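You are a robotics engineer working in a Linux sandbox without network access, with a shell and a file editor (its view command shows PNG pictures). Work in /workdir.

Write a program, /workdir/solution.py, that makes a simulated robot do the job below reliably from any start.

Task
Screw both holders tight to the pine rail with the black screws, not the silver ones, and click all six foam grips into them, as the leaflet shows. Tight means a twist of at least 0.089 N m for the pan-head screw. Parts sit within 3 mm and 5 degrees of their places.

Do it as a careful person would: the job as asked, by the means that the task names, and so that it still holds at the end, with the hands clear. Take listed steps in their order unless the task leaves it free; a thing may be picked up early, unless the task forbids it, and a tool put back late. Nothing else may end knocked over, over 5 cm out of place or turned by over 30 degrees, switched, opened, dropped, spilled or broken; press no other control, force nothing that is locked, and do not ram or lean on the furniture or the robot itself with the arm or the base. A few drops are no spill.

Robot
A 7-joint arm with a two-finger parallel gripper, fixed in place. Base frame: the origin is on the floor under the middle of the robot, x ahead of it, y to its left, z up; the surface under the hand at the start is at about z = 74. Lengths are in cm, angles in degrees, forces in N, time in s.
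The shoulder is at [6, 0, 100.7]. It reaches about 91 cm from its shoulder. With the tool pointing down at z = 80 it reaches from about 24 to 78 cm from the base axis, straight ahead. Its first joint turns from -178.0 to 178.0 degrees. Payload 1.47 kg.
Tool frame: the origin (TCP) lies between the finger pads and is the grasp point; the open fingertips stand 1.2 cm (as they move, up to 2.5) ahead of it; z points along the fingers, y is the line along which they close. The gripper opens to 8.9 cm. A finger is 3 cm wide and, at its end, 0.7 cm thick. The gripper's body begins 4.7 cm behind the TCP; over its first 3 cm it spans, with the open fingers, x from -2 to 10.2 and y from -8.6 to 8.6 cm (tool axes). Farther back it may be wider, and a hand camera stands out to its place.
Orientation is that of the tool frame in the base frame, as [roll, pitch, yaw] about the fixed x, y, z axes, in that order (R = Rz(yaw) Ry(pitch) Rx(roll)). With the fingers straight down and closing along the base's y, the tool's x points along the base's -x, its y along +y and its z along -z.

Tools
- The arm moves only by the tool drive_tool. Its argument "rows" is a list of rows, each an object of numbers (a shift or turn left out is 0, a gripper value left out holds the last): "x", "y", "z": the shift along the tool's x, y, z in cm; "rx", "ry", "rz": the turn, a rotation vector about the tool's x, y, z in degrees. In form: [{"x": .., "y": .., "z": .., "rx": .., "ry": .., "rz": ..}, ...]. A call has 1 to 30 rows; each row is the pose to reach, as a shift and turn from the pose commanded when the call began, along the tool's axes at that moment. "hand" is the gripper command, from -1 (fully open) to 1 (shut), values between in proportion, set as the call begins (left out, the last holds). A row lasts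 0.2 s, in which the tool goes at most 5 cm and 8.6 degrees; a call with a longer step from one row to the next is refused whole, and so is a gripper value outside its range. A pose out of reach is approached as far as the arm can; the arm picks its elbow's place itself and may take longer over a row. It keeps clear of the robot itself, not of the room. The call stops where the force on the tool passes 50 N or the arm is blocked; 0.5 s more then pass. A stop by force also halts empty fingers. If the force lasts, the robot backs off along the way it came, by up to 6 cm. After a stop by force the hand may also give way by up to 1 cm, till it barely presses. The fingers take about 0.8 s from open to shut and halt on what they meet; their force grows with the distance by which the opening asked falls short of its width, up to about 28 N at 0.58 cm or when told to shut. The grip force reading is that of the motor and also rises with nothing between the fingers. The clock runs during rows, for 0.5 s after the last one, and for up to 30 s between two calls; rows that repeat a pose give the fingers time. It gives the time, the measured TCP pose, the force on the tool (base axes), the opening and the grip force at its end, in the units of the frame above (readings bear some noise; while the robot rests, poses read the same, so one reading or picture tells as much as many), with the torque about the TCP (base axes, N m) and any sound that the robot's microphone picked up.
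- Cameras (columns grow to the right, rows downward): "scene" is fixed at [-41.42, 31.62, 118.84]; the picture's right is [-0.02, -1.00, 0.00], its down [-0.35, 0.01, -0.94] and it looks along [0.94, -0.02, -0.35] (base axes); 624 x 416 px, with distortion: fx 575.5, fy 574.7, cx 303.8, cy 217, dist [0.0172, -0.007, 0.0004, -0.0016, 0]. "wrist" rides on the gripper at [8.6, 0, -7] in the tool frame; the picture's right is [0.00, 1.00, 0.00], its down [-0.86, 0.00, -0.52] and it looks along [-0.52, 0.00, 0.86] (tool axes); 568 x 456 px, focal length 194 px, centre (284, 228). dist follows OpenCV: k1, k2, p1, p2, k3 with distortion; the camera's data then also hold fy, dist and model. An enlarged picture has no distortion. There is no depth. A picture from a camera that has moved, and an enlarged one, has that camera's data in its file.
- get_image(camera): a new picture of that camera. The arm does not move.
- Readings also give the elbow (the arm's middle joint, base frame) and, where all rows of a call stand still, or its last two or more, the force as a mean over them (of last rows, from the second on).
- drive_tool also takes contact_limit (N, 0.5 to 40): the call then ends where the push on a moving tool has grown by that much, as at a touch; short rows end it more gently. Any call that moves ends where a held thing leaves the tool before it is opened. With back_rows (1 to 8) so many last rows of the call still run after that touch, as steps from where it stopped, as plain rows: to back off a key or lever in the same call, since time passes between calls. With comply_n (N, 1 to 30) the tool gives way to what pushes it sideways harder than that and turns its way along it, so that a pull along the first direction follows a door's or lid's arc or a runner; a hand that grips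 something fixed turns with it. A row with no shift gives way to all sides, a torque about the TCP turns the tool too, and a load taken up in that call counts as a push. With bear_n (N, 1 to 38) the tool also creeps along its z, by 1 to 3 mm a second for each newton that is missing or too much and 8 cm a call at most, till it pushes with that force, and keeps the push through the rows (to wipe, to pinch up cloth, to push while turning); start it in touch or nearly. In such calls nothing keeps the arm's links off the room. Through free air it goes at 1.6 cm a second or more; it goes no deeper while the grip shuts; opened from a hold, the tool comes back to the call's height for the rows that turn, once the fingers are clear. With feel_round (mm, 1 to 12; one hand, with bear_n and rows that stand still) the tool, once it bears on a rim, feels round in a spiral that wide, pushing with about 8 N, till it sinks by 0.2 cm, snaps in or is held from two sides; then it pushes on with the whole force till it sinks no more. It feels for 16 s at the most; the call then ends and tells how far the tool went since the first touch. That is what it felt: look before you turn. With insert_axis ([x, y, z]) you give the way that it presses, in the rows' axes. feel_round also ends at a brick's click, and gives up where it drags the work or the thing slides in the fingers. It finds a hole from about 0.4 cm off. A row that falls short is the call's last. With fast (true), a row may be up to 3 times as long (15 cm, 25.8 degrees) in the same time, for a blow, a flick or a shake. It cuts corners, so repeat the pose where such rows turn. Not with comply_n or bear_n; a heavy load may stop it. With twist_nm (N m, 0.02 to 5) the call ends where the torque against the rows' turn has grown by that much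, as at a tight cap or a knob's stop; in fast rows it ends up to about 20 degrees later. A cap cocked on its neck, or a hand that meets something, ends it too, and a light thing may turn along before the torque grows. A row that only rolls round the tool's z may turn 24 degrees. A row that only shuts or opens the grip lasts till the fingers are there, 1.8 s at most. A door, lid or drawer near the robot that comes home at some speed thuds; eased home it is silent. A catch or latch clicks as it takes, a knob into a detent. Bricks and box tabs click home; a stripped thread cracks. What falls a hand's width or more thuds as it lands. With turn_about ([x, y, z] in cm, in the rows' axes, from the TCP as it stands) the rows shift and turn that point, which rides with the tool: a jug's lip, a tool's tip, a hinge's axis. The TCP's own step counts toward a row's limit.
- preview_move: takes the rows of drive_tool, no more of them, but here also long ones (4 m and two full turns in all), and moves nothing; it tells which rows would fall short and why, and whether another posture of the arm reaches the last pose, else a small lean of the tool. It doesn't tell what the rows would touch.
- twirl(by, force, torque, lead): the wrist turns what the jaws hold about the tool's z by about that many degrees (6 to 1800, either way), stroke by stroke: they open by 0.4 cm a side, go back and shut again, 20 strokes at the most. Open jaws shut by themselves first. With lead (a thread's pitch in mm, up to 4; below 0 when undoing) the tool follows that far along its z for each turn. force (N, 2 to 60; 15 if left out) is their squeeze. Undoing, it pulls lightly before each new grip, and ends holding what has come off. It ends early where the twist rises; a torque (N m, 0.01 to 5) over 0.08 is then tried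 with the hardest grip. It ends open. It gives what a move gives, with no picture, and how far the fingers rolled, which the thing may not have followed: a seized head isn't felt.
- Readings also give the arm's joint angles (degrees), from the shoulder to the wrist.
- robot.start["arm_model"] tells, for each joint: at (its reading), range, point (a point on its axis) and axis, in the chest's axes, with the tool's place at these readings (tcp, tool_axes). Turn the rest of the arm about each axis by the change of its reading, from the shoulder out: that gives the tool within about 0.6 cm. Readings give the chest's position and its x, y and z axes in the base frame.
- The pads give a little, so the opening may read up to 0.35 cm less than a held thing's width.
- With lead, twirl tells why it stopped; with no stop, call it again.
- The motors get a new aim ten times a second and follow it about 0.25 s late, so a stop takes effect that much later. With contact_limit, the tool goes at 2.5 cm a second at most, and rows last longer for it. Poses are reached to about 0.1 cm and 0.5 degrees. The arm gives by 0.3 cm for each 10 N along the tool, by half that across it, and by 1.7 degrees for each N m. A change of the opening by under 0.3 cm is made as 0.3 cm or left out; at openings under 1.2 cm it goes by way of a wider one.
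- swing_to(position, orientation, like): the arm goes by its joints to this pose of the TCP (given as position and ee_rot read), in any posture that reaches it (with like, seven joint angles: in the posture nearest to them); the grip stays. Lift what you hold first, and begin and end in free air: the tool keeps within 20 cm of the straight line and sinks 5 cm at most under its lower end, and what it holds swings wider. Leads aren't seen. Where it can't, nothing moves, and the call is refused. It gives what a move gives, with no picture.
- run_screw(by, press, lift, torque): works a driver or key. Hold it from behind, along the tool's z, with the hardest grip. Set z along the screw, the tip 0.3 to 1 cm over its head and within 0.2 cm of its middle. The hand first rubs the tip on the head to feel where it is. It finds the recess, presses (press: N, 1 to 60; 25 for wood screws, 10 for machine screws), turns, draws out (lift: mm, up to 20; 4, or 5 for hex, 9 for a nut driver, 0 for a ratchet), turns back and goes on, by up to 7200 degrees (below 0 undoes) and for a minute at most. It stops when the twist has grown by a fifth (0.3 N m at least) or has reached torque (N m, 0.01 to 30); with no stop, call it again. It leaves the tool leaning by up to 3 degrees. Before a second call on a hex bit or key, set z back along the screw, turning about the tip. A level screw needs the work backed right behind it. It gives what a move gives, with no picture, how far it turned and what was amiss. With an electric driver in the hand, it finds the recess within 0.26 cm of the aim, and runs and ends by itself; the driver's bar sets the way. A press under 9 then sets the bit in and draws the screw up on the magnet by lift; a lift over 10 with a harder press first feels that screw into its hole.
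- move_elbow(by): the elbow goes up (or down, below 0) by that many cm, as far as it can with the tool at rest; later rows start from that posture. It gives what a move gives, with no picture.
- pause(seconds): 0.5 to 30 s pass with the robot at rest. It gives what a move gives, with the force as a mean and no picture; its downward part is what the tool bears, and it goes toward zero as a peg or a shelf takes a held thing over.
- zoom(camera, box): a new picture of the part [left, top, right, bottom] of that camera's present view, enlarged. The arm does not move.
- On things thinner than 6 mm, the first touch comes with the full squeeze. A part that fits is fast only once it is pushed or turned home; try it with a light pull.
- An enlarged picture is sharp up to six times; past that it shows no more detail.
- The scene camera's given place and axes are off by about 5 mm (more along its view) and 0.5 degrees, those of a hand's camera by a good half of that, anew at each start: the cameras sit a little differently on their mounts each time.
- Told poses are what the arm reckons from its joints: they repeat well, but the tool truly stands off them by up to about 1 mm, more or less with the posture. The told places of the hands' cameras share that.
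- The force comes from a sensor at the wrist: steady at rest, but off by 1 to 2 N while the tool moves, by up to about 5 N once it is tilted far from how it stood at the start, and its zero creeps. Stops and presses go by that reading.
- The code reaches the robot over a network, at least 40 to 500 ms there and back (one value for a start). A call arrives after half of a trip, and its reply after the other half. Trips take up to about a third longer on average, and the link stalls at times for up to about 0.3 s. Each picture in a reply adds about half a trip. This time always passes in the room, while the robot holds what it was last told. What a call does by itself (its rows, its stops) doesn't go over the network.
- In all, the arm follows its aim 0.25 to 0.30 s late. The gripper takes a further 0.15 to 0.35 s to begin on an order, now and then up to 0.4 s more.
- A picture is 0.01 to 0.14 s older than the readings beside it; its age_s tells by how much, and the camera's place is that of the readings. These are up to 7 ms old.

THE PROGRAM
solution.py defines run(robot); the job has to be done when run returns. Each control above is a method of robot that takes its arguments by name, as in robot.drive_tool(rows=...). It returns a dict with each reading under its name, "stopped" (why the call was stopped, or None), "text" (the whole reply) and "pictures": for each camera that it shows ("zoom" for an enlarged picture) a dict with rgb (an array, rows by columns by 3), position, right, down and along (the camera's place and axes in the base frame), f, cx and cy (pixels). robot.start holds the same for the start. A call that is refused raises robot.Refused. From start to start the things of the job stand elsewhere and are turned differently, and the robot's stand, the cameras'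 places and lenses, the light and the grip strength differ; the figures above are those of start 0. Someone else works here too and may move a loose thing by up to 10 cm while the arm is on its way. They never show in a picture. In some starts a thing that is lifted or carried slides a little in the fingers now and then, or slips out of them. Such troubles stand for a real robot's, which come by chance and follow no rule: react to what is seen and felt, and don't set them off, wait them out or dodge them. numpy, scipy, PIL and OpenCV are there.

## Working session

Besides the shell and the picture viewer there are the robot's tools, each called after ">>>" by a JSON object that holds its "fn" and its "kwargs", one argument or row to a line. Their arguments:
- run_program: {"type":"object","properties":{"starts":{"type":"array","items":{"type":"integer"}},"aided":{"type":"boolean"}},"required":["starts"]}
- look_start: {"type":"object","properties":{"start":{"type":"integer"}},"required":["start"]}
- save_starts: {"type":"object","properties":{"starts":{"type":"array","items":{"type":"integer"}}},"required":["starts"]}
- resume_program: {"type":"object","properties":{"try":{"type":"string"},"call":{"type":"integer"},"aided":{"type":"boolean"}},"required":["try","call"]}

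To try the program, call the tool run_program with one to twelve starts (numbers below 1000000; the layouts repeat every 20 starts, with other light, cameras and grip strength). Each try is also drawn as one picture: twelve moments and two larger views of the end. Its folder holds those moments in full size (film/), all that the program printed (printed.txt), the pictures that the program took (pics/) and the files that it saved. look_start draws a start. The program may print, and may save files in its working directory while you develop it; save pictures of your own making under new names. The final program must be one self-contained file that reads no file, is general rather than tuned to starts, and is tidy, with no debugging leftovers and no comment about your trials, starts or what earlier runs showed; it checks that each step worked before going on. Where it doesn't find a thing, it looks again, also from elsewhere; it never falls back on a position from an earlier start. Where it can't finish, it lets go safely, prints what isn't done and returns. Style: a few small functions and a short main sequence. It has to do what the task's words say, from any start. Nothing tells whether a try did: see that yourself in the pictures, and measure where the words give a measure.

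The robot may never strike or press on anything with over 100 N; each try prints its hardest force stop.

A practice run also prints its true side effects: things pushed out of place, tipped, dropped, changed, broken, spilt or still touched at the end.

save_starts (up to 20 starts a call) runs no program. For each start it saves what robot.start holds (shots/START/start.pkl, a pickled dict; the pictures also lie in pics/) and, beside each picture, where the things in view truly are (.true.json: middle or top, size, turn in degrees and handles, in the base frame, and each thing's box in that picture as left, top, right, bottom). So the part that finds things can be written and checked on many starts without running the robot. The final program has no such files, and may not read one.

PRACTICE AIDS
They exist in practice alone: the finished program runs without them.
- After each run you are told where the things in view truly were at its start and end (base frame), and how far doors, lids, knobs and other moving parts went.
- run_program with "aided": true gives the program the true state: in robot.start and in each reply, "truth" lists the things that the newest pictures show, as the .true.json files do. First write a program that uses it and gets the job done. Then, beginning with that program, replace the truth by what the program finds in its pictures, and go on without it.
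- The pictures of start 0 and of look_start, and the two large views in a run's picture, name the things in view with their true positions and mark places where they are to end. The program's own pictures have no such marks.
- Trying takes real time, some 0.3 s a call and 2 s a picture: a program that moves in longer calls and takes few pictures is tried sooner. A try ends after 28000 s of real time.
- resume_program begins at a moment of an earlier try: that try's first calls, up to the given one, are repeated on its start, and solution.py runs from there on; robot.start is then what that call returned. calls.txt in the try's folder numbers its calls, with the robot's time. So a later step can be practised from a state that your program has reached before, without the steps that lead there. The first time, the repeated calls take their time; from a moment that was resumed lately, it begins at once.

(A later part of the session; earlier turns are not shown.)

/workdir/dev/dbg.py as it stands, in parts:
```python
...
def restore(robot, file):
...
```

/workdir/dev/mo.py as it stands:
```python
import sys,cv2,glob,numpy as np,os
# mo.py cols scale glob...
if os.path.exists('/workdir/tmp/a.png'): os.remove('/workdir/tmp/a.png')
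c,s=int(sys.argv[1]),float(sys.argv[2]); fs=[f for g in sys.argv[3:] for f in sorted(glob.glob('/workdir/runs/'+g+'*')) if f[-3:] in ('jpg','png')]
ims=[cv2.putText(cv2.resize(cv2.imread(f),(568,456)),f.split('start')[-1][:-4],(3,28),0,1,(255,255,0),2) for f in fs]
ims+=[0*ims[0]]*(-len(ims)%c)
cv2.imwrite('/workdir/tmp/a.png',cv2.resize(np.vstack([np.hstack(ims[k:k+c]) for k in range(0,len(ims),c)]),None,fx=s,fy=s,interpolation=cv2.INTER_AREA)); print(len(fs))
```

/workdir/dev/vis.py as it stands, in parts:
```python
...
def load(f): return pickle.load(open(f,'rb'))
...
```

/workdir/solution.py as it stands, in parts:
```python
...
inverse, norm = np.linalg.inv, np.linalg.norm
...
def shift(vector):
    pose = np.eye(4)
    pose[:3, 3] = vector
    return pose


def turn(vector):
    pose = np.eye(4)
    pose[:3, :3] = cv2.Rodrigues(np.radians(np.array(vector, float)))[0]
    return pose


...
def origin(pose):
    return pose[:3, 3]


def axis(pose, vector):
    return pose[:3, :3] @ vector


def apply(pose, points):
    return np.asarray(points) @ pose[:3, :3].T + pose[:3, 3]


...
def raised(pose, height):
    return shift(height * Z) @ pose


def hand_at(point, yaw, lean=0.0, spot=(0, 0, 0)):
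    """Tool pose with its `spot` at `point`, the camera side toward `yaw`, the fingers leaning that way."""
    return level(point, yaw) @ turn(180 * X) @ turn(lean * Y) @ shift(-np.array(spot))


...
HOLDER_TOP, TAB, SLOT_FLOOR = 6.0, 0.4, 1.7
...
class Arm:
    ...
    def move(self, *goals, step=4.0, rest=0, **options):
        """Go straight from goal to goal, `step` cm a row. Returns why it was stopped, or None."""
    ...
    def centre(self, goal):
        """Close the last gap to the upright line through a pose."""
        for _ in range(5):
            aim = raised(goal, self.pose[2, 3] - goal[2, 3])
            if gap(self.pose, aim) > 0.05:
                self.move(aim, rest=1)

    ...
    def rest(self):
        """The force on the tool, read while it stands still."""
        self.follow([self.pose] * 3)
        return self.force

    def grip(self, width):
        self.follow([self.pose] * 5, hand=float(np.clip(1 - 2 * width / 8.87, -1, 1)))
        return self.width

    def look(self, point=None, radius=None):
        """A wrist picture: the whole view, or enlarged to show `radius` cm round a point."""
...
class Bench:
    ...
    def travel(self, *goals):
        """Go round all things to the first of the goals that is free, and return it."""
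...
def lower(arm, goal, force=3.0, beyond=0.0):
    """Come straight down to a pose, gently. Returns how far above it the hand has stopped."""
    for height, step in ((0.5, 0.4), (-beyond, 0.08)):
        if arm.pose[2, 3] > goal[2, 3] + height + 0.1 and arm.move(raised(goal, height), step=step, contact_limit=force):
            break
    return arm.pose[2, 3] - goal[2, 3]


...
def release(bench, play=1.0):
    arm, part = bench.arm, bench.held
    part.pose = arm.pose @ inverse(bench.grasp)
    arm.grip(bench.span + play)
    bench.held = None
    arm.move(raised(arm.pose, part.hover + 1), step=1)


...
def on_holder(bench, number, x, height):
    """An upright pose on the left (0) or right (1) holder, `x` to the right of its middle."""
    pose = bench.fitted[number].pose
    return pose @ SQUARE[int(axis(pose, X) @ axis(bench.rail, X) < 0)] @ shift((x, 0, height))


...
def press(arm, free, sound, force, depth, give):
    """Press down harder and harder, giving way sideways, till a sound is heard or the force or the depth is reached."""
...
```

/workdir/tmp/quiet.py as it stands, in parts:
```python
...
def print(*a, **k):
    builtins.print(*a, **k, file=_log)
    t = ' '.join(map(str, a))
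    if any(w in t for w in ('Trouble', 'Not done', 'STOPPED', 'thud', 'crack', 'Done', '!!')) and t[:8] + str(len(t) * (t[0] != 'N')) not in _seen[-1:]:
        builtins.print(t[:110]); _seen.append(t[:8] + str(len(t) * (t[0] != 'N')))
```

View /workdir/tmp/a.png

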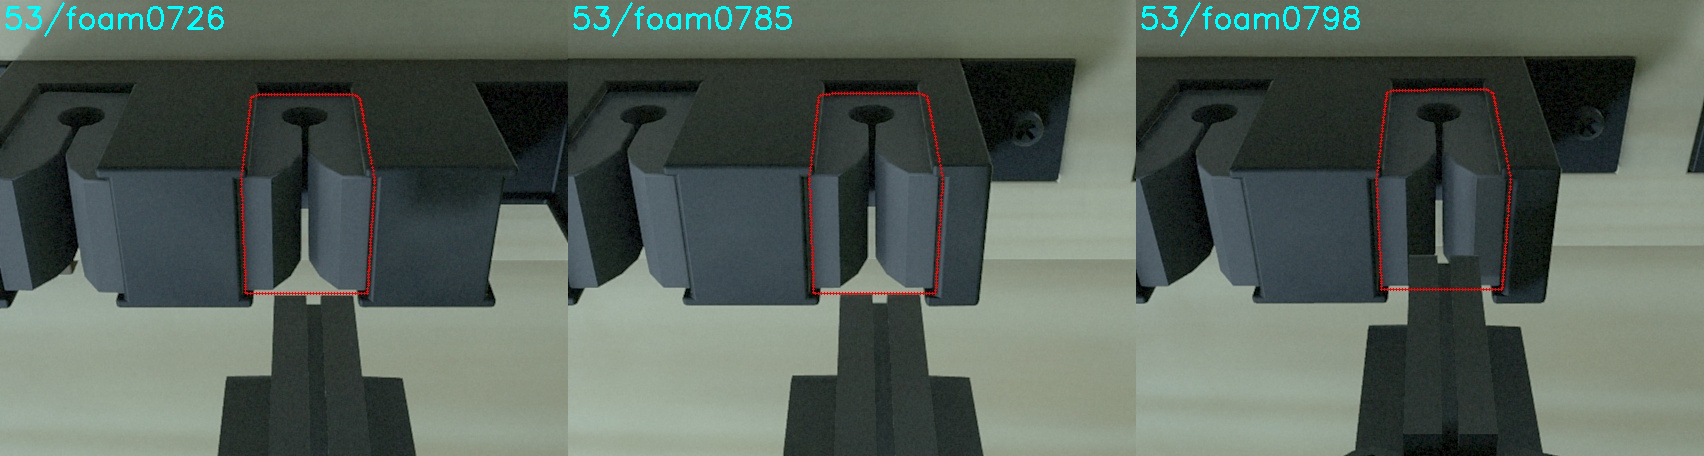

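```bash
cd /workdir && cat > dev/foamstat.py <<'E'
import glob,re,sys,numpy as np
rows=[]
for f in sorted(sum((glob.glob(f'runs/{p}*/log.txt') for p in sys.argv[1:]),[])):
    cur=None
    for l in open(f):
        n=[float(x) for x in re.findall(r'-?\d+\.?\d*',l)]
        if l.startswith('  entry'): cur=dict(run=f[5:-8],entry=n[:3],P=[],top=None,call=0)
        elif cur and l.startswith('  top') and cur['top'] is None: cur['top']=n[0]
        elif cur and l.startswith('  pressing'): cur['P'].append(n[1:5])
        elif cur and 'snap' in l: cur['call']=int(n[0])
        elif cur and l.startswith('  foam err'):
            cur['err']=n; rows.append(cur); cur=None
print(len(rows))
good=[]
for r in rows:
    if not r['P']: continue
    P=np.array(r['P']); lat=np.hypot(P[:,1],P[:,2]).max()
    if abs(r['err'][4])>=2: print(r['run'],r['call'],r['entry'],r['top'],'sunk',P[-1,0],'F',P[-1,3],'lat %.1f'%lat,r['err'])
    else: good.append((r['top'] or 0,P[-1,0],P[-1,3],lat,abs(r['err'][4])))
g=np.array(good); print(np.percentile(g,[0,10,50,90,100],axis=0).round(2)); print((g[:,3]>4).sum(), (g[:,2]>18).sum(), g[:,4].sum())
E
python dev/foamstat.py 072 092 094
```

```text
194Traceback (most recent call last):
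  File "/workdir/dev/foamstat.py", line 18, in <module>
    if abs(r['err'][4])>=2: print(r['run'],r['call'],r['entry'],r['top'],'sunk',P[-1,0],'F',P[-1,3],'lat %.1f'%lat,r['err'])
           ~~~~~~~~^^^
IndexError: list index out of range
```

```bash
cd /workdir && sed -i "s/if not r\['P'\]: continue/if not r['P'] or len(r['err'])<5: continue/" dev/foamstat.py; python dev/foamstat.py 072 092 094
```

```text
194
092_start40 793 [-0.01, -0.01, -0.21] 0.08 sunk -0.21 F 37.71 lat 3.3 [-0.02, -0.1, 0.07, 1.0, 4.0]
094_start53 668 [0.03, -0.01, -0.22] 0.02 sunk -0.18 F 30.69 lat 4.8 [-0.21, -0.08, 0.1, 1.0, -2.0]
094_start60 806 [-0.03, 0.02, -0.17] -0.1 sunk -0.04 F 18.29 lat 4.8 [0.14, 0.0, 0.1, 0.0, 2.0]
094_start60 938 [-0.01, -0.01, -0.18] 0.05 sunk -0.21 F 33.06 lat 4.9 [0.05, -0.12, 0.1, 1.0, 2.0]
094_start63 732 [-0.04, -0.02, -0.19] 0.01 sunk -0.2 F 33.07 lat 4.4 [0.14, -0.08, 0.08, 1.0, 2.0]
[[-3.100e-01 -2.800e-01 -1.800e-01  7.000e-02  0.000e+00]
 [-2.100e-01 -1.400e-01  6.000e-01  3.700e-01  0.000e+00]
 [-9.000e-02 -1.100e-01  7.850e+00  2.070e+00  0.000e+00]
 [-4.000e-02  0.000e+00  8.770e+00  3.210e+00  1.000e+00]
 [ 7.000e-02  1.000e-02  2.979e+01  5.600e+00  1.000e+00]]
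4 3 26.0
```

```bash
cd /workdir && awk '$1>=640 && $1<=662' runs/094_start53/trace.txt | cut -c1-110; grep -n "STAGE" runs/094_start53/log.txt | tail -3; grep -B22 "668 heard" runs/094_start53/log.txt | cut -c1-110; python dev/mo.py 3 1 094_start53/foam0669 094_start60/foam0939 094_start63/foam0733
```

```text
640 drive 1146.0 n7 h c2.5 p[30.21, 37.82, 77.17] F[-0.2, -0.3, -0.3] w4.2 f0.1 
641 drive 1148.2 n7 h c2.5 p[30.21, 37.72, 76.69] F[-0.3, -0.3, -0.6] w4.2 f0.0 
642 drive 1151.1 n5 h0.549 c p[30.23, 37.72, 76.73] F[-0.7, -1.0, 2.1] w2.28 f7.4 
643 drive 1152.5 n3 h c p[30.14, 37.7, 78.65] F[-0.2, -0.4, -1.0] w2.28 f7.5 
644 drive 1154.5 n6 h c p[30.14, 37.65, 93.06] F[-0.1, -0.5, -0.8] w2.28 f7.8 
645 drive 1160.3 n25 h c p[39.8, 47.81, 93.0] F[-0.9, -0.5, -0.7] w2.28 f7.8 
646 drive 1162.8 n3 h c6 p[39.7, 47.62, 89.25] F[-1.0, -1.0, -0.5] w2.28 f7.7 
648 drive 1164.6 n3 h c p[39.82, 47.84, 88.53] F[-0.9, -0.5, -0.8] w2.28 f7.4 
649 drive 1166.2 n4 h c2.5 p[39.73, 47.91, 87.31] F[-0.8, -0.5, -0.6] w2.28 f7.6 
650 drive 1169.0 n10 h c2.5 p[39.74, 47.83, 86.55] F[-0.6, -0.3, -0.9] w2.28 f7.6 
651 drive 1170.8 n5 h0.458 c p[39.74, 47.84, 86.58] F[-0.5, -0.3, -0.8] w2.28 f7.5 
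652 drive 1172.9 n5 h0.143 c p[39.75, 47.84, 86.58] F[-0.7, -0.2, -0.8] w3.84 f0.1 
653 drive 1174.7 n5 h c p[39.72, 47.86, 91.1] F[-0.5, -0.3, -0.8] w3.84 f0.1 
654 drive 1177.1 n5 h1.0 c p[39.72, 47.87, 91.09] F[-0.6, -0.5, -1.0] w0.0 f20.7 
655 drive 1182.1 n21 h c p[40.67, 46.86, 89.85] F[-0.6, -0.1, -0.8] w0.0 f20.1 
656 swing 1183.5 n0 h c p[40.67, 46.91, 89.91] F[-1.0, -0.4, -1.3] w0.0 f20.8 
657 pause 1184.8 n0 h c p[40.72, 46.87, 89.89] F[-0.8, -0.2, -0.9] w0.0 f19.9 
658 drive 1186.2 n3 h c p[40.72, 46.87, 89.89] F[-0.6, -0.2, -1.0] w0.0 f20.3 
659 drive 1188.8 n9 h c4 p[40.68, 46.87, 86.41] F[-0.5, 0.0, -0.6] w0.0 f20.1 
660 drive 1191.6 n17 h c4 p[40.68, 46.9, 85.92] F[-0.9, -0.3, -0.1] w0.0 f20.0 stopped in row 10: the force on
661 drive 1194.6 n11 h c p[40.7, 46.92, 85.91] F[-2.1, -2.1, 4.4] w0.0 f21.6 
662 drive 1197.6 n11 h c p[40.7, 46.91, 85.9] F[-2.4, -2.1, 8.2] w0.0 f22.0 
242:STAGE put_driver_back call 585 time 1024.3 cpu 22
273:STAGE fit_foam 0 -5.2 call 670 time 1217.6 cpu 27
292:STAGE fit_foam 0 0.0 call 727 time 1334.3 cpu 29
  lowered 0.01
  fit 615 foam g 2 0.76 [ 0.14  0.02 -0.04] [180.   0.  -0.] err [-0.01 -0.    0.03] tilt 90 yaw -20
  notch [ 0.49  0.02 -0.13  0.15]
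  take foam grip -1.6 0 2.8 4.4 [ 0.  0. -1.]
  fit 618 foam g 1 0.67 [ 0.    0.04 -0.04] [ 0.  0. -0.] err [ 0.01 -0.05  0.03] tilt 90 yaw -20
  lowered 0.02
  fit 633 foam g 2 0.82 [-0.01  0.04  0.01] [-180.    0.   -0.] err [-0.05  0.06  0.05] tilt 90 yaw 0
  notch [ 0.09  0.67  0.1  -0.08]
  fit 638 foam g 1 0.76 [-0.02 -0.03 -0.02] [-0. -0. -0.] err [-0.07  0.02  0.07] tilt 90 yaw 0
  lowered 0.02
  fit 647 holder 1 0.78 [-0.09  0.08  0.  ] [ 0.  0. -0.] err [-0.03 -0.01 -0.  ] tilt 0 yaw 0
  home 0 [ 0.03 -0.01] -0.22
  entry [ 0.03 -0.01 -0.22] 2.28 7.6
  top 0.02
  pressing 0 0.0 [-0.18 -0.09  0.83] [ 0.02 -0.11 -0.01]
  pressing 1 -0.01 [-1.38 -1.83  5.3 ] [-0.06 -0.05 -0.01]
  pressing 2 -0.02 [-1.72 -1.91  9.17] [-0.1   0.01 -0.01]
  pressing 3 -0.04 [-0.94 -2.29 12.87] [-0.15  0.02  0.01]
  pressing 4 -0.08 [-1.46 -2.59 16.85] [-0.16  0.03 -0.01]
  pressing 5 -0.1 [-2.59 -4.07 19.95] [-0.16  0.02 -0.01]
  pressing 6 -0.13 [-1.67 -2.05 22.94] [-0.16  0.04 -0.05]
  pressing 7 -0.15 [-2.31 -2.56 26.79] [-0.14  0.04 -0.06]
    668 heard: snap
3
```

View /workdir/tmp/a.png

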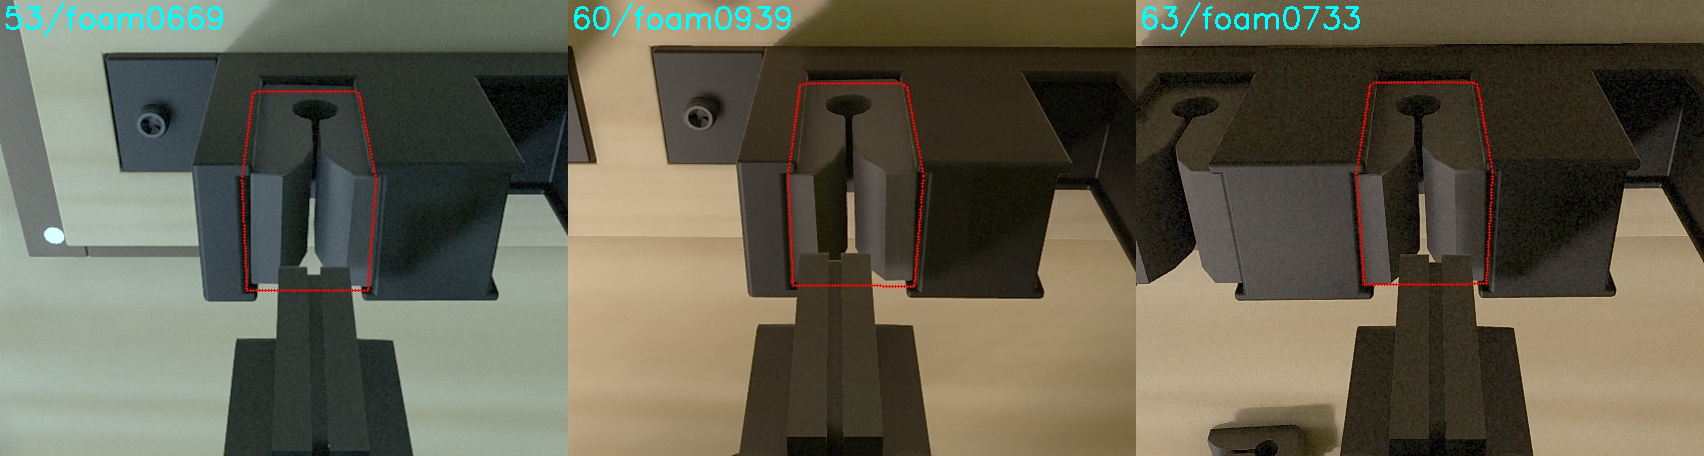

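```bash
cd /workdir && cp runs/094_start53/pose0647.pkl tmp/s53.pkl && cat > tmp/t.py <<'E'
QUIET = ['hole', 'scores', 'notch', 'ease', 'lowered']
def tf(b, tag, top):
    v = b.arm.look(origin(top) - Z, 3)
    cv2.imwrite(tag + '.jpg', (255 * (v.rgb / 255.) ** .45).astype(np.uint8)[..., ::-1])
    print(tag, [(apply(inverse(top), t['centre']), t['yaw'], t['tilt']) for t in b.arm.robot.truth if t['name'].startswith('foam') and norm(t['centre'] - origin(top)) < 3])
def run(robot):
    b = restore(robot, '/workdir/tmp/s53.pkl'); a = b.arm
    b.fitted[0].pose = pickle.load(open('/workdir/tmp/s53.pkl', 'rb'))[2]
    top = on_holder(b, 0, -5.2, SLOT_FLOOR + 4.2); foam = b.held
    tf(b, 'a', top)
    a.grip(b.span - foam.squash / 2)
    a.grip(3.8)
    tf(b, 'b', top)
    release(b); b.loose.remove(foam)
    tf(b, 'c', top)
    b.travel(top @ hand_at(0 * Z, 90, 11, (8.6 - 0.19 * 14, 0, 0.98 * 14 - 7)))
    tf(b, 'd', raised(top, 1))
E
cat src/*.py dev/dbg.py tmp/t.py > solution.py
```

```text
(no output)
```

>>> {"fn": "resume_program", "kwargs": {
  "try": "094_start53",
  "call": 650,
  "aided": true
}}

```text
start 53: the program ran to its end; ended at 1189 s after 14 calls; force stops 0; side effects: none; picture: runs/095_start53/film.png
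truly, at the start (base frame, cm): three-slot holder middle [26.0, 39.5, 77.0], turned 177.0 degrees; three-slot holder middle [41.1, 19.5, 77.0], turned 101.0 degrees; foam grip middle [9.6, 56.8, 75.3], turned 31.0 degrees; foam grip middle [33.7, 57.4, 75.3], turned -130.0 degrees; foam grip middle [29.4, 61.0, 75.3], turned -49.0 degrees; foam grip middle [37.5, 63.9, 75.3], turned 177.0 degrees; foam grip middle [54.7, 46.4, 75.3], turned -59.0 degrees; foam grip middle [26.3, 71.8, 75.3], turned -48.0 degrees; boxed screw middle [14.3, 46.5, 74.7], turned 85.0 degrees; boxed screw middle [11.4, 49.1, 74.7], turned -102.0 degrees; boxed screw middle [16.2, 48.4, 74.7], turned -147.0 degrees; screw carton middle [13.6, 48.6, 74.8], turned -41.0 degrees; boxed screw middle [13.1, 50.8, 74.7], turned -88.0 degrees
truly, at the end (base frame, cm): three-slot holder middle [44.4, 43.2, 80.5], turned 135.0 degrees; three-slot holder middle [60.6, 27.0, 80.5], turned 135.0 degrees; foam grip middle [9.6, 56.8, 75.3], turned 31.0 degrees; foam grip middle [40.8, 46.9, 81.1], turned 135.0 degrees; foam grip middle [29.4, 61.0, 75.3], turned -49.0 degrees; foam grip middle [37.5, 63.9, 75.3], turned 177.0 degrees; foam grip middle [54.7, 46.4, 75.3], turned -59.0 degrees; foam grip middle [26.3, 71.8, 75.3], turned -48.0 degrees; pan-head screw middle [37.8, 49.8, 77.4], turned 109.0 degrees; pan-head screw middle [54.0, 33.5, 77.4], turned 38.0 degrees; rack top rail middle [52.5, 35.1, 75.9], turned -45.0 degrees; boxed screw middle [16.2, 48.4, 74.7], turned -147.0 degrees; boxed screw middle [14.3, 46.5, 74.7], turned 85.0 degrees; screw carton middle [13.6, 48.6, 74.8], turned -41.0 degrees; boxed screw middle [13.1, 50.8, 74.7], turned -88.0 degrees; boxed screw middle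 [11.4, 49.1, 74.7], turned -102.0 degrees
truly, parts that move: way bar (green end pushed in: it drives in; red: o slides from -5 (shut) to 5 (open) mm: 5 at the start, 5 to 5 on the way, 5 at the end
a [(array([ 0.07, -0.06,  0.7 ]), 135.0, 0)]
b [(array([ 0.07,  0.08, -2.3 ]), 135.0, 0)]
c [(array([ 0.07,  0.08, -2.3 ]), 135.0, 0)]
d []
```

```bash
cd /workdir && python - <<'E'
import cv2,numpy as np
I=[cv2.imread(f'runs/095_start53/{t}.jpg') for t in 'abcd']
cv2.imwrite('tmp/a.png',np.vstack([np.hstack(I[:2]),np.hstack(I[2:])]))
E
```

```text
(no output)
```

View /workdir/tmp/a.png

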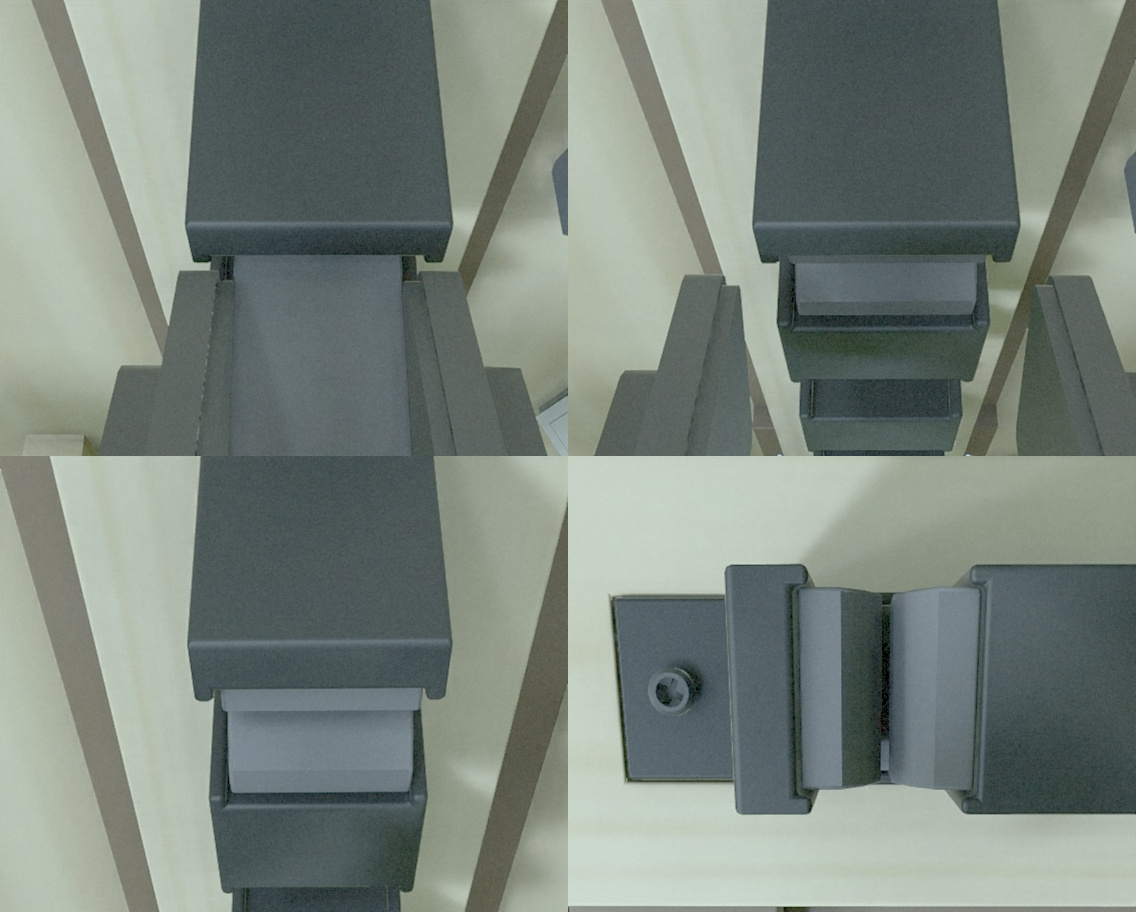

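```bash
cd /workdir && python - <<'E'
s=open('/workdir/tmp/t.py').read()
s=s[:s.index("    tf(b, 'a', top)")]+'''    b.loose.remove(foam); b.held = None
    over = a.pose.copy()
    tf(b, 'a', top)
    side = top @ hand_at(0 * Z, 90, 11, (8.6 - 0.19 * 14, 0, 0.98 * 14 - 7))
    a.move(side); tf(b, 'b', raised(top, .5)); a.move(over, rest=2); a.centre(over)
    free = a.rest(); touch = raised(over, -4)
    print(lower(a, touch, 4, 0.8))
    tf(b, 'c', top)
    press(a, free, 'snap', 36, 1, 0.035)
    a.move(over, side); tf(b, 'd', raised(top, .5))
'''
open('/workdir/tmp/t.py','w').write(s)
E
cat src/*.py dev/dbg.py tmp/t.py > solution.py
cat > dev/m4.py <<'E'
import cv2,numpy as np,sys,glob
d=sorted(glob.glob('/workdir/runs/*_start*'))[-1]
I=[cv2.imread(f'{d}/{t}.jpg') for t in sys.argv[2:]]
c=int(sys.argv[1]); I+=[I[0]*0]*(-len(I)%c)
M=np.vstack([np.hstack(I[k:k+c]) for k in range(0,len(I),c)])
s=min(1,1400/M.shape[1]); cv2.imwrite('/workdir/tmp/a.png',cv2.resize(M,None,fx=s,fy=s,interpolation=cv2.INTER_AREA))
E
```

```text
(no output)
```

>>> {"fn": "resume_program", "kwargs": {
  "try": "094_start53",
  "call": 658,
  "aided": true
}}

```text
start 53: the program ran to its end; ended at 1227 s after 20 calls; force stops 0; side effects: none; picture: runs/096_start53/film.png
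truly, at the start (base frame, cm): three-slot holder middle [26.0, 39.5, 77.0], turned 177.0 degrees; three-slot holder middle [41.1, 19.5, 77.0], turned 101.0 degrees; foam grip middle [9.6, 56.8, 75.3], turned 31.0 degrees; foam grip middle [33.7, 57.4, 75.3], turned -130.0 degrees; foam grip middle [29.4, 61.0, 75.3], turned -49.0 degrees; foam grip middle [37.5, 63.9, 75.3], turned 177.0 degrees; foam grip middle [54.7, 46.4, 75.3], turned -59.0 degrees; foam grip middle [26.3, 71.8, 75.3], turned -48.0 degrees; boxed screw middle [14.3, 46.5, 74.7], turned 85.0 degrees; boxed screw middle [11.4, 49.1, 74.7], turned -102.0 degrees; boxed screw middle [16.2, 48.4, 74.7], turned -147.0 degrees; screw carton middle [13.6, 48.6, 74.8], turned -41.0 degrees; boxed screw middle [13.1, 50.8, 74.7], turned -88.0 degrees
truly, at the end (base frame, cm): three-slot holder middle [44.4, 43.2, 80.5], turned 135.0 degrees; three-slot holder middle [60.6, 27.0, 80.5], turned 135.0 degrees; foam grip middle [9.6, 56.8, 75.3], turned 31.0 degrees; foam grip middle [40.8, 46.8, 81.2], turned 133.0 degrees; foam grip middle [29.4, 61.0, 75.3], turned -49.0 degrees; foam grip middle [37.5, 63.9, 75.3], turned 177.0 degrees; foam grip middle [54.7, 46.4, 75.3], turned -59.0 degrees; foam grip middle [26.3, 71.8, 75.3], turned -48.0 degrees; pan-head screw middle [37.8, 49.8, 77.4], turned 109.0 degrees; pan-head screw middle [54.0, 33.5, 77.4], turned 38.0 degrees; rack top rail middle [52.5, 35.1, 75.9], turned -45.0 degrees; boxed screw middle [16.2, 48.4, 74.7], turned -147.0 degrees; boxed screw middle [14.3, 46.5, 74.7], turned 85.0 degrees; screw carton middle [13.6, 48.6, 74.8], turned -41.0 degrees; boxed screw middle [13.1, 50.8, 74.7], turned -88.0 degrees; boxed screw middle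 [11.4, 49.1, 74.7], turned -102.0 degrees
a [(array([ 0.14,  0.15, -2.  ]), 133.0, 0)]
b [(array([ 0.14,  0.15, -2.5 ]), 133.0, 0)]
0.020000000000010232
c [(array([ 0.14,  0.01, -2.  ]), 133.0, 0)]
  pressing 0 0.0 [-0.15  0.04  0.53] [-0.01 -0.12 -0.01]
  pressing 1 -0.01 [-1.56 -1.91  5.24] [-0.04 -0.08  0.  ]
  pressing 2 -0.02 [-1.92 -2.    9.03] [-0.06 -0.03 -0.03]
  pressing 3 -0.03 [-1.11 -2.28 12.75] [-0.11 -0.01  0.02]
  pressing 4 -0.05 [-1.59 -2.62 16.75] [-0.13  0.03  0.01]
  pressing 5 -0.07 [-1.49 -2.06 19.13] [-0.11  0.01 -0.03]
  pressing 6 -0.1 [-3.22 -4.38 23.83] [-0.12  0.01 -0.04]
  pressing 7 -0.14 [-2.51 -2.67 26.84] [-0.13  0.01 -0.05]
    16 heard: snap
  pressing 8 -0.17 [-1.42 -2.54 29.02] [-0.14  0.01 -0.03]
d [(array([ 0.14,  0.01, -2.7 ]), 133.0, 1)]
```

```bash
cd /workdir && python dev/m4.py 2 a b c d
```

```text
(no output)
```

View /workdir/tmp/a.png

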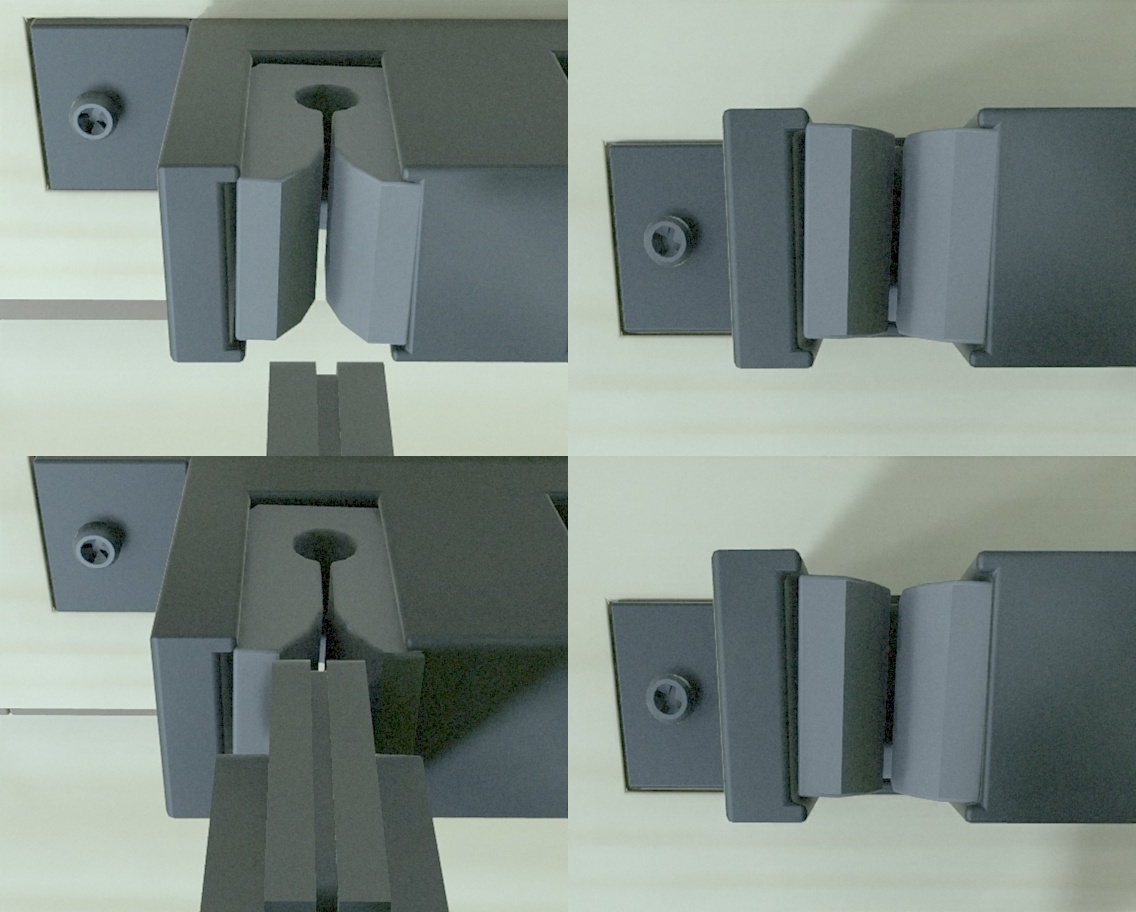

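```bash
cd /workdir && cat > tmp/t0.py <<'E'
QUIET = ['hole', 'scores', 'notch', 'ease', 'lowered']
def tf(b, tag, top):
    v = b.arm.look(origin(top) - Z, 3)
    cv2.imwrite(tag + '.jpg', (255 * (v.rgb / 255.) ** .45).astype(np.uint8)[..., ::-1])
    return [(apply(inverse(top), t['centre']), t['yaw'], t['tilt']) for t in b.arm.robot.truth if t['name'].startswith('foam') and norm(t['centre'] - origin(top)) < 3.5][:1]
def setup(robot, f='/workdir/tmp/s53.pkl', n=0, x=-5.2):
    b = restore(robot, f); a = b.arm
    b.fitted[n].pose = pickle.load(open(f, 'rb'))[2]
    top = on_holder(b, n, x, SLOT_FLOOR + 4.2)
    b.loose.remove(b.held); b.held = None
    return b, a, top
E
cat > tmp/t.py <<'E'
def run(robot):
    b, a, top = setup(robot)
    over = a.pose.copy()
    free = a.rest(); touch = raised(over, -4)
    print(lower(a, touch, 4, 0.8))
    for k, want in enumerate([(0, 0, 8), (0, 5, 10), (0, 8, 14), (0, 10, 18), (0, 10, 24), (0, 10, 30)]):
        for _ in range(6):
            err = axis(inverse(top), a.force - free) - want
            if norm(err) < 1.5: break
            a.move(shift(axis(top, np.clip(err * (.04, .04, .07), -.3, .3))) @ a.pose, step=.11, rest=6)
        print(want, axis(inverse(top), a.force - free), axis(inverse(top), origin(a.pose) - origin(touch)), tf(b, str(k), top))
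    a.move(over); print(tf(b, 'd', top))
E
cat src/*.py dev/dbg.py tmp/t0.py tmp/t.py > solution.py
```

```text
(no output)
```

>>> {"fn": "resume_program", "kwargs": {
  "try": "094_start53",
  "call": 658,
  "aided": true
}}

```text
start 53: the program ran to its end; ended at 1244 s after 32 calls; force stops 0; side effects: none; picture: runs/097_start53/film.png
truly, at the start (base frame, cm): three-slot holder middle [26.0, 39.5, 77.0], turned 177.0 degrees; three-slot holder middle [41.1, 19.5, 77.0], turned 101.0 degrees; foam grip middle [9.6, 56.8, 75.3], turned 31.0 degrees; foam grip middle [33.7, 57.4, 75.3], turned -130.0 degrees; foam grip middle [29.4, 61.0, 75.3], turned -49.0 degrees; foam grip middle [37.5, 63.9, 75.3], turned 177.0 degrees; foam grip middle [54.7, 46.4, 75.3], turned -59.0 degrees; foam grip middle [26.3, 71.8, 75.3], turned -48.0 degrees; boxed screw middle [14.3, 46.5, 74.7], turned 85.0 degrees; boxed screw middle [11.4, 49.1, 74.7], turned -102.0 degrees; boxed screw middle [16.2, 48.4, 74.7], turned -147.0 degrees; screw carton middle [13.6, 48.6, 74.8], turned -41.0 degrees; boxed screw middle [13.1, 50.8, 74.7], turned -88.0 degrees
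truly, at the end (base frame, cm): three-slot holder middle [44.4, 43.2, 80.5], turned 135.0 degrees; three-slot holder middle [60.6, 27.0, 80.5], turned 135.0 degrees; foam grip middle [9.6, 56.8, 75.3], turned 31.0 degrees; foam grip middle [40.8, 46.8, 81.2], turned 133.0 degrees; foam grip middle [29.4, 61.0, 75.3], turned -49.0 degrees; foam grip middle [37.5, 63.9, 75.3], turned 177.0 degrees; foam grip middle [54.7, 46.4, 75.3], turned -59.0 degrees; foam grip middle [26.3, 71.8, 75.3], turned -48.0 degrees; pan-head screw middle [37.8, 49.8, 77.4], turned 109.0 degrees; pan-head screw middle [54.0, 33.5, 77.4], turned 38.0 degrees; rack top rail middle [52.5, 35.1, 75.9], turned -45.0 degrees; boxed screw middle [16.2, 48.4, 74.7], turned -147.0 degrees; boxed screw middle [14.3, 46.5, 74.7], turned 85.0 degrees; screw carton middle [13.6, 48.6, 74.8], turned -41.0 degrees; boxed screw middle [13.1, 50.8, 74.7], turned -88.0 degrees; boxed screw middle [11.4, 49.1, 74.7], turned -102.0 degrees
0.030000000000001137
(0, 0, 8) [-0.54  0.28  6.84] [-0.01  0.03  0.01] [(array([ 0.14,  0.01, -2.  ]), 133.0, 0)]
(0, 5, 10) [0.18 5.24 8.87] [-0.02 -0.08 -0.01] [(array([ 0.14,  0.01, -2.1 ]), 133.0, 1)]
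(0, 8, 14) [ 0.11  8.37 13.96] [-0.02 -0.13 -0.05] [(array([ 0.14,  0.01, -2.1 ]), 133.0, 1)]
(0, 10, 18) [-0.04  9.16 17.23] [-0.01 -0.2  -0.09] [(array([ 0.14,  0.01, -2.1 ]), 133.0, 1)]
    22 heard: snap
(0, 10, 24) [ 0.3   9.38 23.28] [ 0.01 -0.22 -0.11] [(array([ 0.14,  0.01, -2.2 ]), 133.0, 1)]
(0, 10, 30) [-0.32  9.06 29.25] [ 0.01 -0.23 -0.11] [(array([ 0.14,  0.01, -2.2 ]), 133.0, 1)]
    29 heard: pop
[(array([ 0.14,  0.01, -2.2 ]), 133.0, 1)]
```

```bash
cd /workdir && cat > tmp/t.py <<'E'
def run(robot):
    b, a, top = setup(robot)
    over = a.pose.copy()
    free = a.rest(); touch = raised(over, -4)
    print(lower(a, touch, 4, 0.8))
    def servo(want, tag):
        for _ in range(8):
            err = axis(inverse(top), a.force - free) - want
            if norm(err) < 1.5: break
            a.move(shift(axis(top, np.clip(err * (.04, .04, .07), -.3, .3))) @ a.pose, step=.11, rest=6)
        print(tag, axis(inverse(top), a.force - free), a.torque[2], axis(inverse(top), origin(a.pose) - origin(touch)), tf(b, str(tag), top))
    servo((0, 0, 12), 'a')
    for k in range(4):
        a.move(a.pose @ turn(-3 * Z), rest=3)
        servo((0, 0, 12), k)
    for k in range(4, 7):
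        a.move(a.pose @ turn(-3 * Z), rest=3)
        servo((0, 0, 25), k)
    a.move(raised(a.pose, 2), over); print(tf(b, 'd', top))
E
cat src/*.py dev/dbg.py tmp/t0.py tmp/t.py > solution.py
```

```text
(no output)
```

>>> {"fn": "resume_program", "kwargs": {
  "try": "094_start53",
  "call": 658,
  "aided": true
}}

```text
start 53: the program ran to its end; ended at 1249 s after 38 calls; force stops 0; side effects: none; picture: runs/098_start53/film.png
truly, at the start (base frame, cm): three-slot holder middle [26.0, 39.5, 77.0], turned 177.0 degrees; three-slot holder middle [41.1, 19.5, 77.0], turned 101.0 degrees; foam grip middle [9.6, 56.8, 75.3], turned 31.0 degrees; foam grip middle [33.7, 57.4, 75.3], turned -130.0 degrees; foam grip middle [29.4, 61.0, 75.3], turned -49.0 degrees; foam grip middle [37.5, 63.9, 75.3], turned 177.0 degrees; foam grip middle [54.7, 46.4, 75.3], turned -59.0 degrees; foam grip middle [26.3, 71.8, 75.3], turned -48.0 degrees; boxed screw middle [14.3, 46.5, 74.7], turned 85.0 degrees; boxed screw middle [11.4, 49.1, 74.7], turned -102.0 degrees; boxed screw middle [16.2, 48.4, 74.7], turned -147.0 degrees; screw carton middle [13.6, 48.6, 74.8], turned -41.0 degrees; boxed screw middle [13.1, 50.8, 74.7], turned -88.0 degrees
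truly, at the end (base frame, cm): three-slot holder middle [44.4, 43.2, 80.5], turned 135.0 degrees; three-slot holder middle [60.6, 27.0, 80.5], turned 135.0 degrees; foam grip middle [9.6, 56.8, 75.3], turned 31.0 degrees; foam grip middle [40.8, 46.8, 81.2], turned 133.0 degrees; foam grip middle [29.4, 61.0, 75.3], turned -49.0 degrees; foam grip middle [37.5, 63.9, 75.3], turned 177.0 degrees; foam grip middle [54.7, 46.4, 75.3], turned -59.0 degrees; foam grip middle [26.3, 71.8, 75.3], turned -48.0 degrees; pan-head screw middle [37.8, 49.8, 77.4], turned 109.0 degrees; pan-head screw middle [54.0, 33.5, 77.4], turned 38.0 degrees; rack top rail middle [52.5, 35.1, 75.9], turned -45.0 degrees; boxed screw middle [16.2, 48.4, 74.7], turned -147.0 degrees; boxed screw middle [14.3, 46.5, 74.7], turned 85.0 degrees; screw carton middle [13.6, 48.6, 74.8], turned -41.0 degrees; boxed screw middle [13.1, 50.8, 74.7], turned -88.0 degrees; boxed screw middle [11.4, 49.1, 74.7], turned -102.0 degrees
0.030000000000001137
a [ 0.34 -0.37 12.07] -0.01 [ 0.    0.   -0.02] [(array([ 0.14,  0.01, -2.1 ]), 133.0, 0)]
0 [-0.13 -0.79 12.24] -0.07 [-0.07 -0.01 -0.02] [(array([ 0.14,  0.01, -2.1 ]), 133.0, 1)]
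1 [-0.11 -0.21 10.83] -0.09 [-0.06 -0.05 -0.03] [(array([ 0.14,  0.01, -2.1 ]), 133.0, 1)]
2 [ 0.05 -0.35 10.63] -0.07 [-0.07 -0.08 -0.05] [(array([ 0.14,  0.01, -2.1 ]), 133.0, 1)]
3 [ 0.06  0.5  10.64] -0.06 [-0.05 -0.12 -0.07] [(array([ 0.14,  0.01, -2.1 ]), 133.0, 1)]
    24 heard: snap
4 [ 0.41 -0.35 25.93] 0.0 [-0.01 -0.14 -0.14] [(array([ 0.14,  0.01, -2.2 ]), 133.0, 1)]
5 [-0.66 -0.08 24.57] -0.18 [-0.09 -0.15 -0.13] [(array([ 0.14,  0.01, -2.2 ]), 133.0, 1)]
6 [-0.62 -0.46 26.03] -0.12 [-0.13 -0.19 -0.15] [(array([ 0.14,  0.01, -2.2 ]), 133.0, 1)]
[(array([ 0.14,  0.01, -2.2 ]), 133.0, 1)]
```

```bash
cd /workdir && cat > tmp/t.py <<'E'
def run(robot):
    import collections
    b, a, top = setup(robot)
    rng = np.random.default_rng(0)
    def state():
        a.look(origin(top), 4)
        t = [(round(t['centre'][2], 1), int(t['yaw']), t['tilt']) for t in a.robot.truth if t['name'].startswith('foam') and norm(t['centre'] - origin(top)) < 3.5]
        return t[0] if t else None
    a.grip(3.8); a.move(raised(a.pose, 5))
    low = top @ hand_at(-1.2 * Z, 180, 45, (-1.5, 0, 2.5))
    a.move(raised(low, 4), rest=2)
    print(state())
    for h, n in ((1.7, 50), (2.2, 50), (2.8, 70)):
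        C = collections.Counter()
        for k in range(n):
            a.move(raised(low, .7), step=1, rest=1); a.centre(low)
            up = lower(a, low, 2)
            a.grip(2.0); w = a.width, a.squeeze
            s = a.move(raised(low, up + h), step=.3, contact_limit=4)
            a.centre(low)
            if k == 0 or s: print(h, k, round(up, 2), w, s, state())
            if s: print(C); return
            a.grip(3.8)
            st = state(); C[st] += 1
            if st and abs(st[1] - 135) > 1: print(h, k, C); return
        print(h, C)
E
cat src/*.py dev/dbg.py tmp/t0.py tmp/t.py > solution.py
```

```text
(no output)
```

>>> {"fn": "resume_program", "kwargs": {
  "try": "094_start53",
  "call": 650,
  "aided": true
}}

```text
start 53: the program ran to its end; ended at 1188 s after 12 calls; force stops 0; side effects: hr holder1 is still touched; picture: runs/099_start53/film.png
truly, at the start (base frame, cm): three-slot holder middle [26.0, 39.5, 77.0], turned 177.0 degrees; three-slot holder middle [41.1, 19.5, 77.0], turned 101.0 degrees; foam grip middle [9.6, 56.8, 75.3], turned 31.0 degrees; foam grip middle [33.7, 57.4, 75.3], turned -130.0 degrees; foam grip middle [29.4, 61.0, 75.3], turned -49.0 degrees; foam grip middle [37.5, 63.9, 75.3], turned 177.0 degrees; foam grip middle [54.7, 46.4, 75.3], turned -59.0 degrees; foam grip middle [26.3, 71.8, 75.3], turned -48.0 degrees; boxed screw middle [14.3, 46.5, 74.7], turned 85.0 degrees; boxed screw middle [11.4, 49.1, 74.7], turned -102.0 degrees; boxed screw middle [16.2, 48.4, 74.7], turned -147.0 degrees; screw carton middle [13.6, 48.6, 74.8], turned -41.0 degrees; boxed screw middle [13.1, 50.8, 74.7], turned -88.0 degrees
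truly, at the end (base frame, cm): three-slot holder middle [44.4, 43.2, 80.5], turned 135.0 degrees; three-slot holder middle [60.6, 27.0, 80.5], turned 135.0 degrees; foam grip middle [9.6, 56.8, 75.3], turned 31.0 degrees; foam grip middle [40.6, 46.9, 81.4], turned 133.0 degrees; foam grip middle [29.4, 61.0, 75.3], turned -49.0 degrees; foam grip middle [37.5, 63.9, 75.3], turned 177.0 degrees; foam grip middle [54.7, 46.4, 75.3], turned -59.0 degrees; foam grip middle [26.3, 71.8, 75.3], turned -48.0 degrees; pan-head screw middle [37.8, 49.8, 77.4], turned 109.0 degrees; rack top rail middle [52.5, 35.1, 75.9], turned -45.0 degrees; boxed screw middle [16.2, 48.4, 74.7], turned -147.0 degrees; boxed screw middle [14.3, 46.5, 74.7], turned 85.0 degrees; screw carton middle [13.6, 48.6, 74.8], turned -41.0 degrees; boxed screw middle [13.1, 50.8, 74.7], turned -88.0 degrees; boxed screw middle [11.4, 49.1, 74.7], turned -102.0 degrees; leaflet middle [73.0, 52.1, 87.3], turned -56.0 degrees
(81.4, 133, 0)
1.7 0 -0.06 (3.4, 27.6) stopped in row 3: the force on the tool changed by as much as was asked; the commanded pose now lies on the row's line, as far along as the tool got (81.4, 133, 0)
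Counter()
```

```bash
cd /workdir && sed -i "s/    a.grip(3.8); a.move(raised(a.pose, 5))/    tf(b, 'a', top); a.grip(2.8 - 0.4); a.grip(3.8); a.move(raised(a.pose, 5))/" tmp/t.py && cat src/*.py dev/dbg.py tmp/t0.py tmp/t.py > solution.py
```

```text
(no output)
```

>>> {"fn": "resume_program", "kwargs": {
  "try": "094_start53",
  "call": 650,
  "aided": true
}}

```text
start 53: the program ran to its end; ended at 1188 s after 13 calls; force stops 0; side effects: hr holder1 is still touched; hr grip2 is still touched; picture: runs/100_start53/film.png
truly, at the start (base frame, cm): three-slot holder middle [26.0, 39.5, 77.0], turned 177.0 degrees; three-slot holder middle [41.1, 19.5, 77.0], turned 101.0 degrees; foam grip middle [9.6, 56.8, 75.3], turned 31.0 degrees; foam grip middle [33.7, 57.4, 75.3], turned -130.0 degrees; foam grip middle [29.4, 61.0, 75.3], turned -49.0 degrees; foam grip middle [37.5, 63.9, 75.3], turned 177.0 degrees; foam grip middle [54.7, 46.4, 75.3], turned -59.0 degrees; foam grip middle [26.3, 71.8, 75.3], turned -48.0 degrees; boxed screw middle [14.3, 46.5, 74.7], turned 85.0 degrees; boxed screw middle [11.4, 49.1, 74.7], turned -102.0 degrees; boxed screw middle [16.2, 48.4, 74.7], turned -147.0 degrees; screw carton middle [13.6, 48.6, 74.8], turned -41.0 degrees; boxed screw middle [13.1, 50.8, 74.7], turned -88.0 degrees
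truly, at the end (base frame, cm): three-slot holder middle [44.4, 43.2, 80.5], turned 135.0 degrees; three-slot holder middle [60.6, 27.0, 80.5], turned 135.0 degrees; foam grip middle [9.6, 56.8, 75.3], turned 31.0 degrees; foam grip middle [40.7, 46.9, 81.2], turned 135.0 degrees; foam grip middle [29.4, 61.0, 75.3], turned -49.0 degrees; foam grip middle [37.5, 63.9, 75.3], turned 177.0 degrees; foam grip middle [54.7, 46.4, 75.3], turned -59.0 degrees; foam grip middle [26.3, 71.8, 75.3], turned -48.0 degrees; pan-head screw middle [37.8, 49.8, 77.4], turned 109.0 degrees; rack top rail middle [52.5, 35.1, 75.9], turned -45.0 degrees; boxed screw middle [16.2, 48.4, 74.7], turned -147.0 degrees; boxed screw middle [14.3, 46.5, 74.7], turned 85.0 degrees; screw carton middle [13.6, 48.6, 74.8], turned -41.0 degrees; boxed screw middle [13.1, 50.8, 74.7], turned -88.0 degrees; boxed screw middle [11.4, 49.1, 74.7], turned -102.0 degrees; leaflet middle [73.0, 52.1, 87.3], turned -56.0 degrees
(81.1, 135, 0)
    9 heard: snap
1.7 0 0.11 (2.79, 27.1) stopped in row 3: the force on the tool changed by as much as was asked; the commanded pose now lies on the row's line, as far along as the tool got (81.2, 135, 0)
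Counter()
```

```bash
cd /workdir && cp tmp/t.py tmp/mc.py && cat > tmp/t.py <<'E'
def run(robot):
    b, a, top = setup(robot)
    for k, w in enumerate((2.62, 2.95, 3.8)):
        a.grip(w); print(w, a.width, a.squeeze, tf(b, 'abc'[k], top))
E
cat src/*.py dev/dbg.py tmp/t0.py tmp/t.py > solution.py; grep -h -B1 "h0.458" runs/094_start*/trace.txt | grep -o "w[0-9.]* f[0-9.]*" | paste - - | sort | uniq | awk '{print $1,$2,$3,$4}' | awk 'NR%3==0' | tr '\n' ';'
```

```text
w1.87 f0.0 w2.41 f0.0;w1.87 f0.1 w2.39 f0.0;w1.87 f0.1 w2.42 f0.1;w1.88 f0.0 w2.4 f0.0;w1.88 f0.1 w2.39 f0.1;w1.88 f0.1 w2.41 f0.1;w1.89 f0.0 w2.4 f0.1;w1.89 f0.1 w2.41 f0.1;w1.92 f0.0 w2.4 f0.0;w1.92 f0.1 w2.39 f0.2;w1.93 f0.0 w2.4 f0.2;w2.24 f6.7 w2.52 f0.0;w2.24 f8.5 w2.44 f0.1;w2.24 f9.0 w2.4 f0.0;w2.26 f6.2 w2.26 f6.3;w2.26 f6.9 w2.26 f5.6;w2.28 f6.0 w2.52 f0.1;w2.28 f7.6 w2.28 f7.5;w2.29 f5.9 w2.29 f6.9;w2.29 f6.3 w2.44 f0.0;w2.29 f6.9 w2.44 f0.0;w2.32 f5.4 w2.4 f0.0;w2.32 f7.5 w2.32 f7.2;w2.32 f7.8 w2.36 f0.1;w2.79 f27.0 w2.79 f15.0;w2.79 f27.9 w2.79 f14.3;w2.79 f28.3 w2.79 f14.3;w2.8 f16.3 w2.8 f10.6;w2.8 f25.6 w2.8 f11.4;w2.81 f17.7 w2.81 f8.9;w2.81 f21.0 w2.81 f11.7;w2.81 f27.9 w2.81 f11.7;w2.81 f28.3 w2.81 f12.6;w4.39 f0.0 w2.41 f0.0;w4.4 f0.0 w2.4 f0.1;
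```

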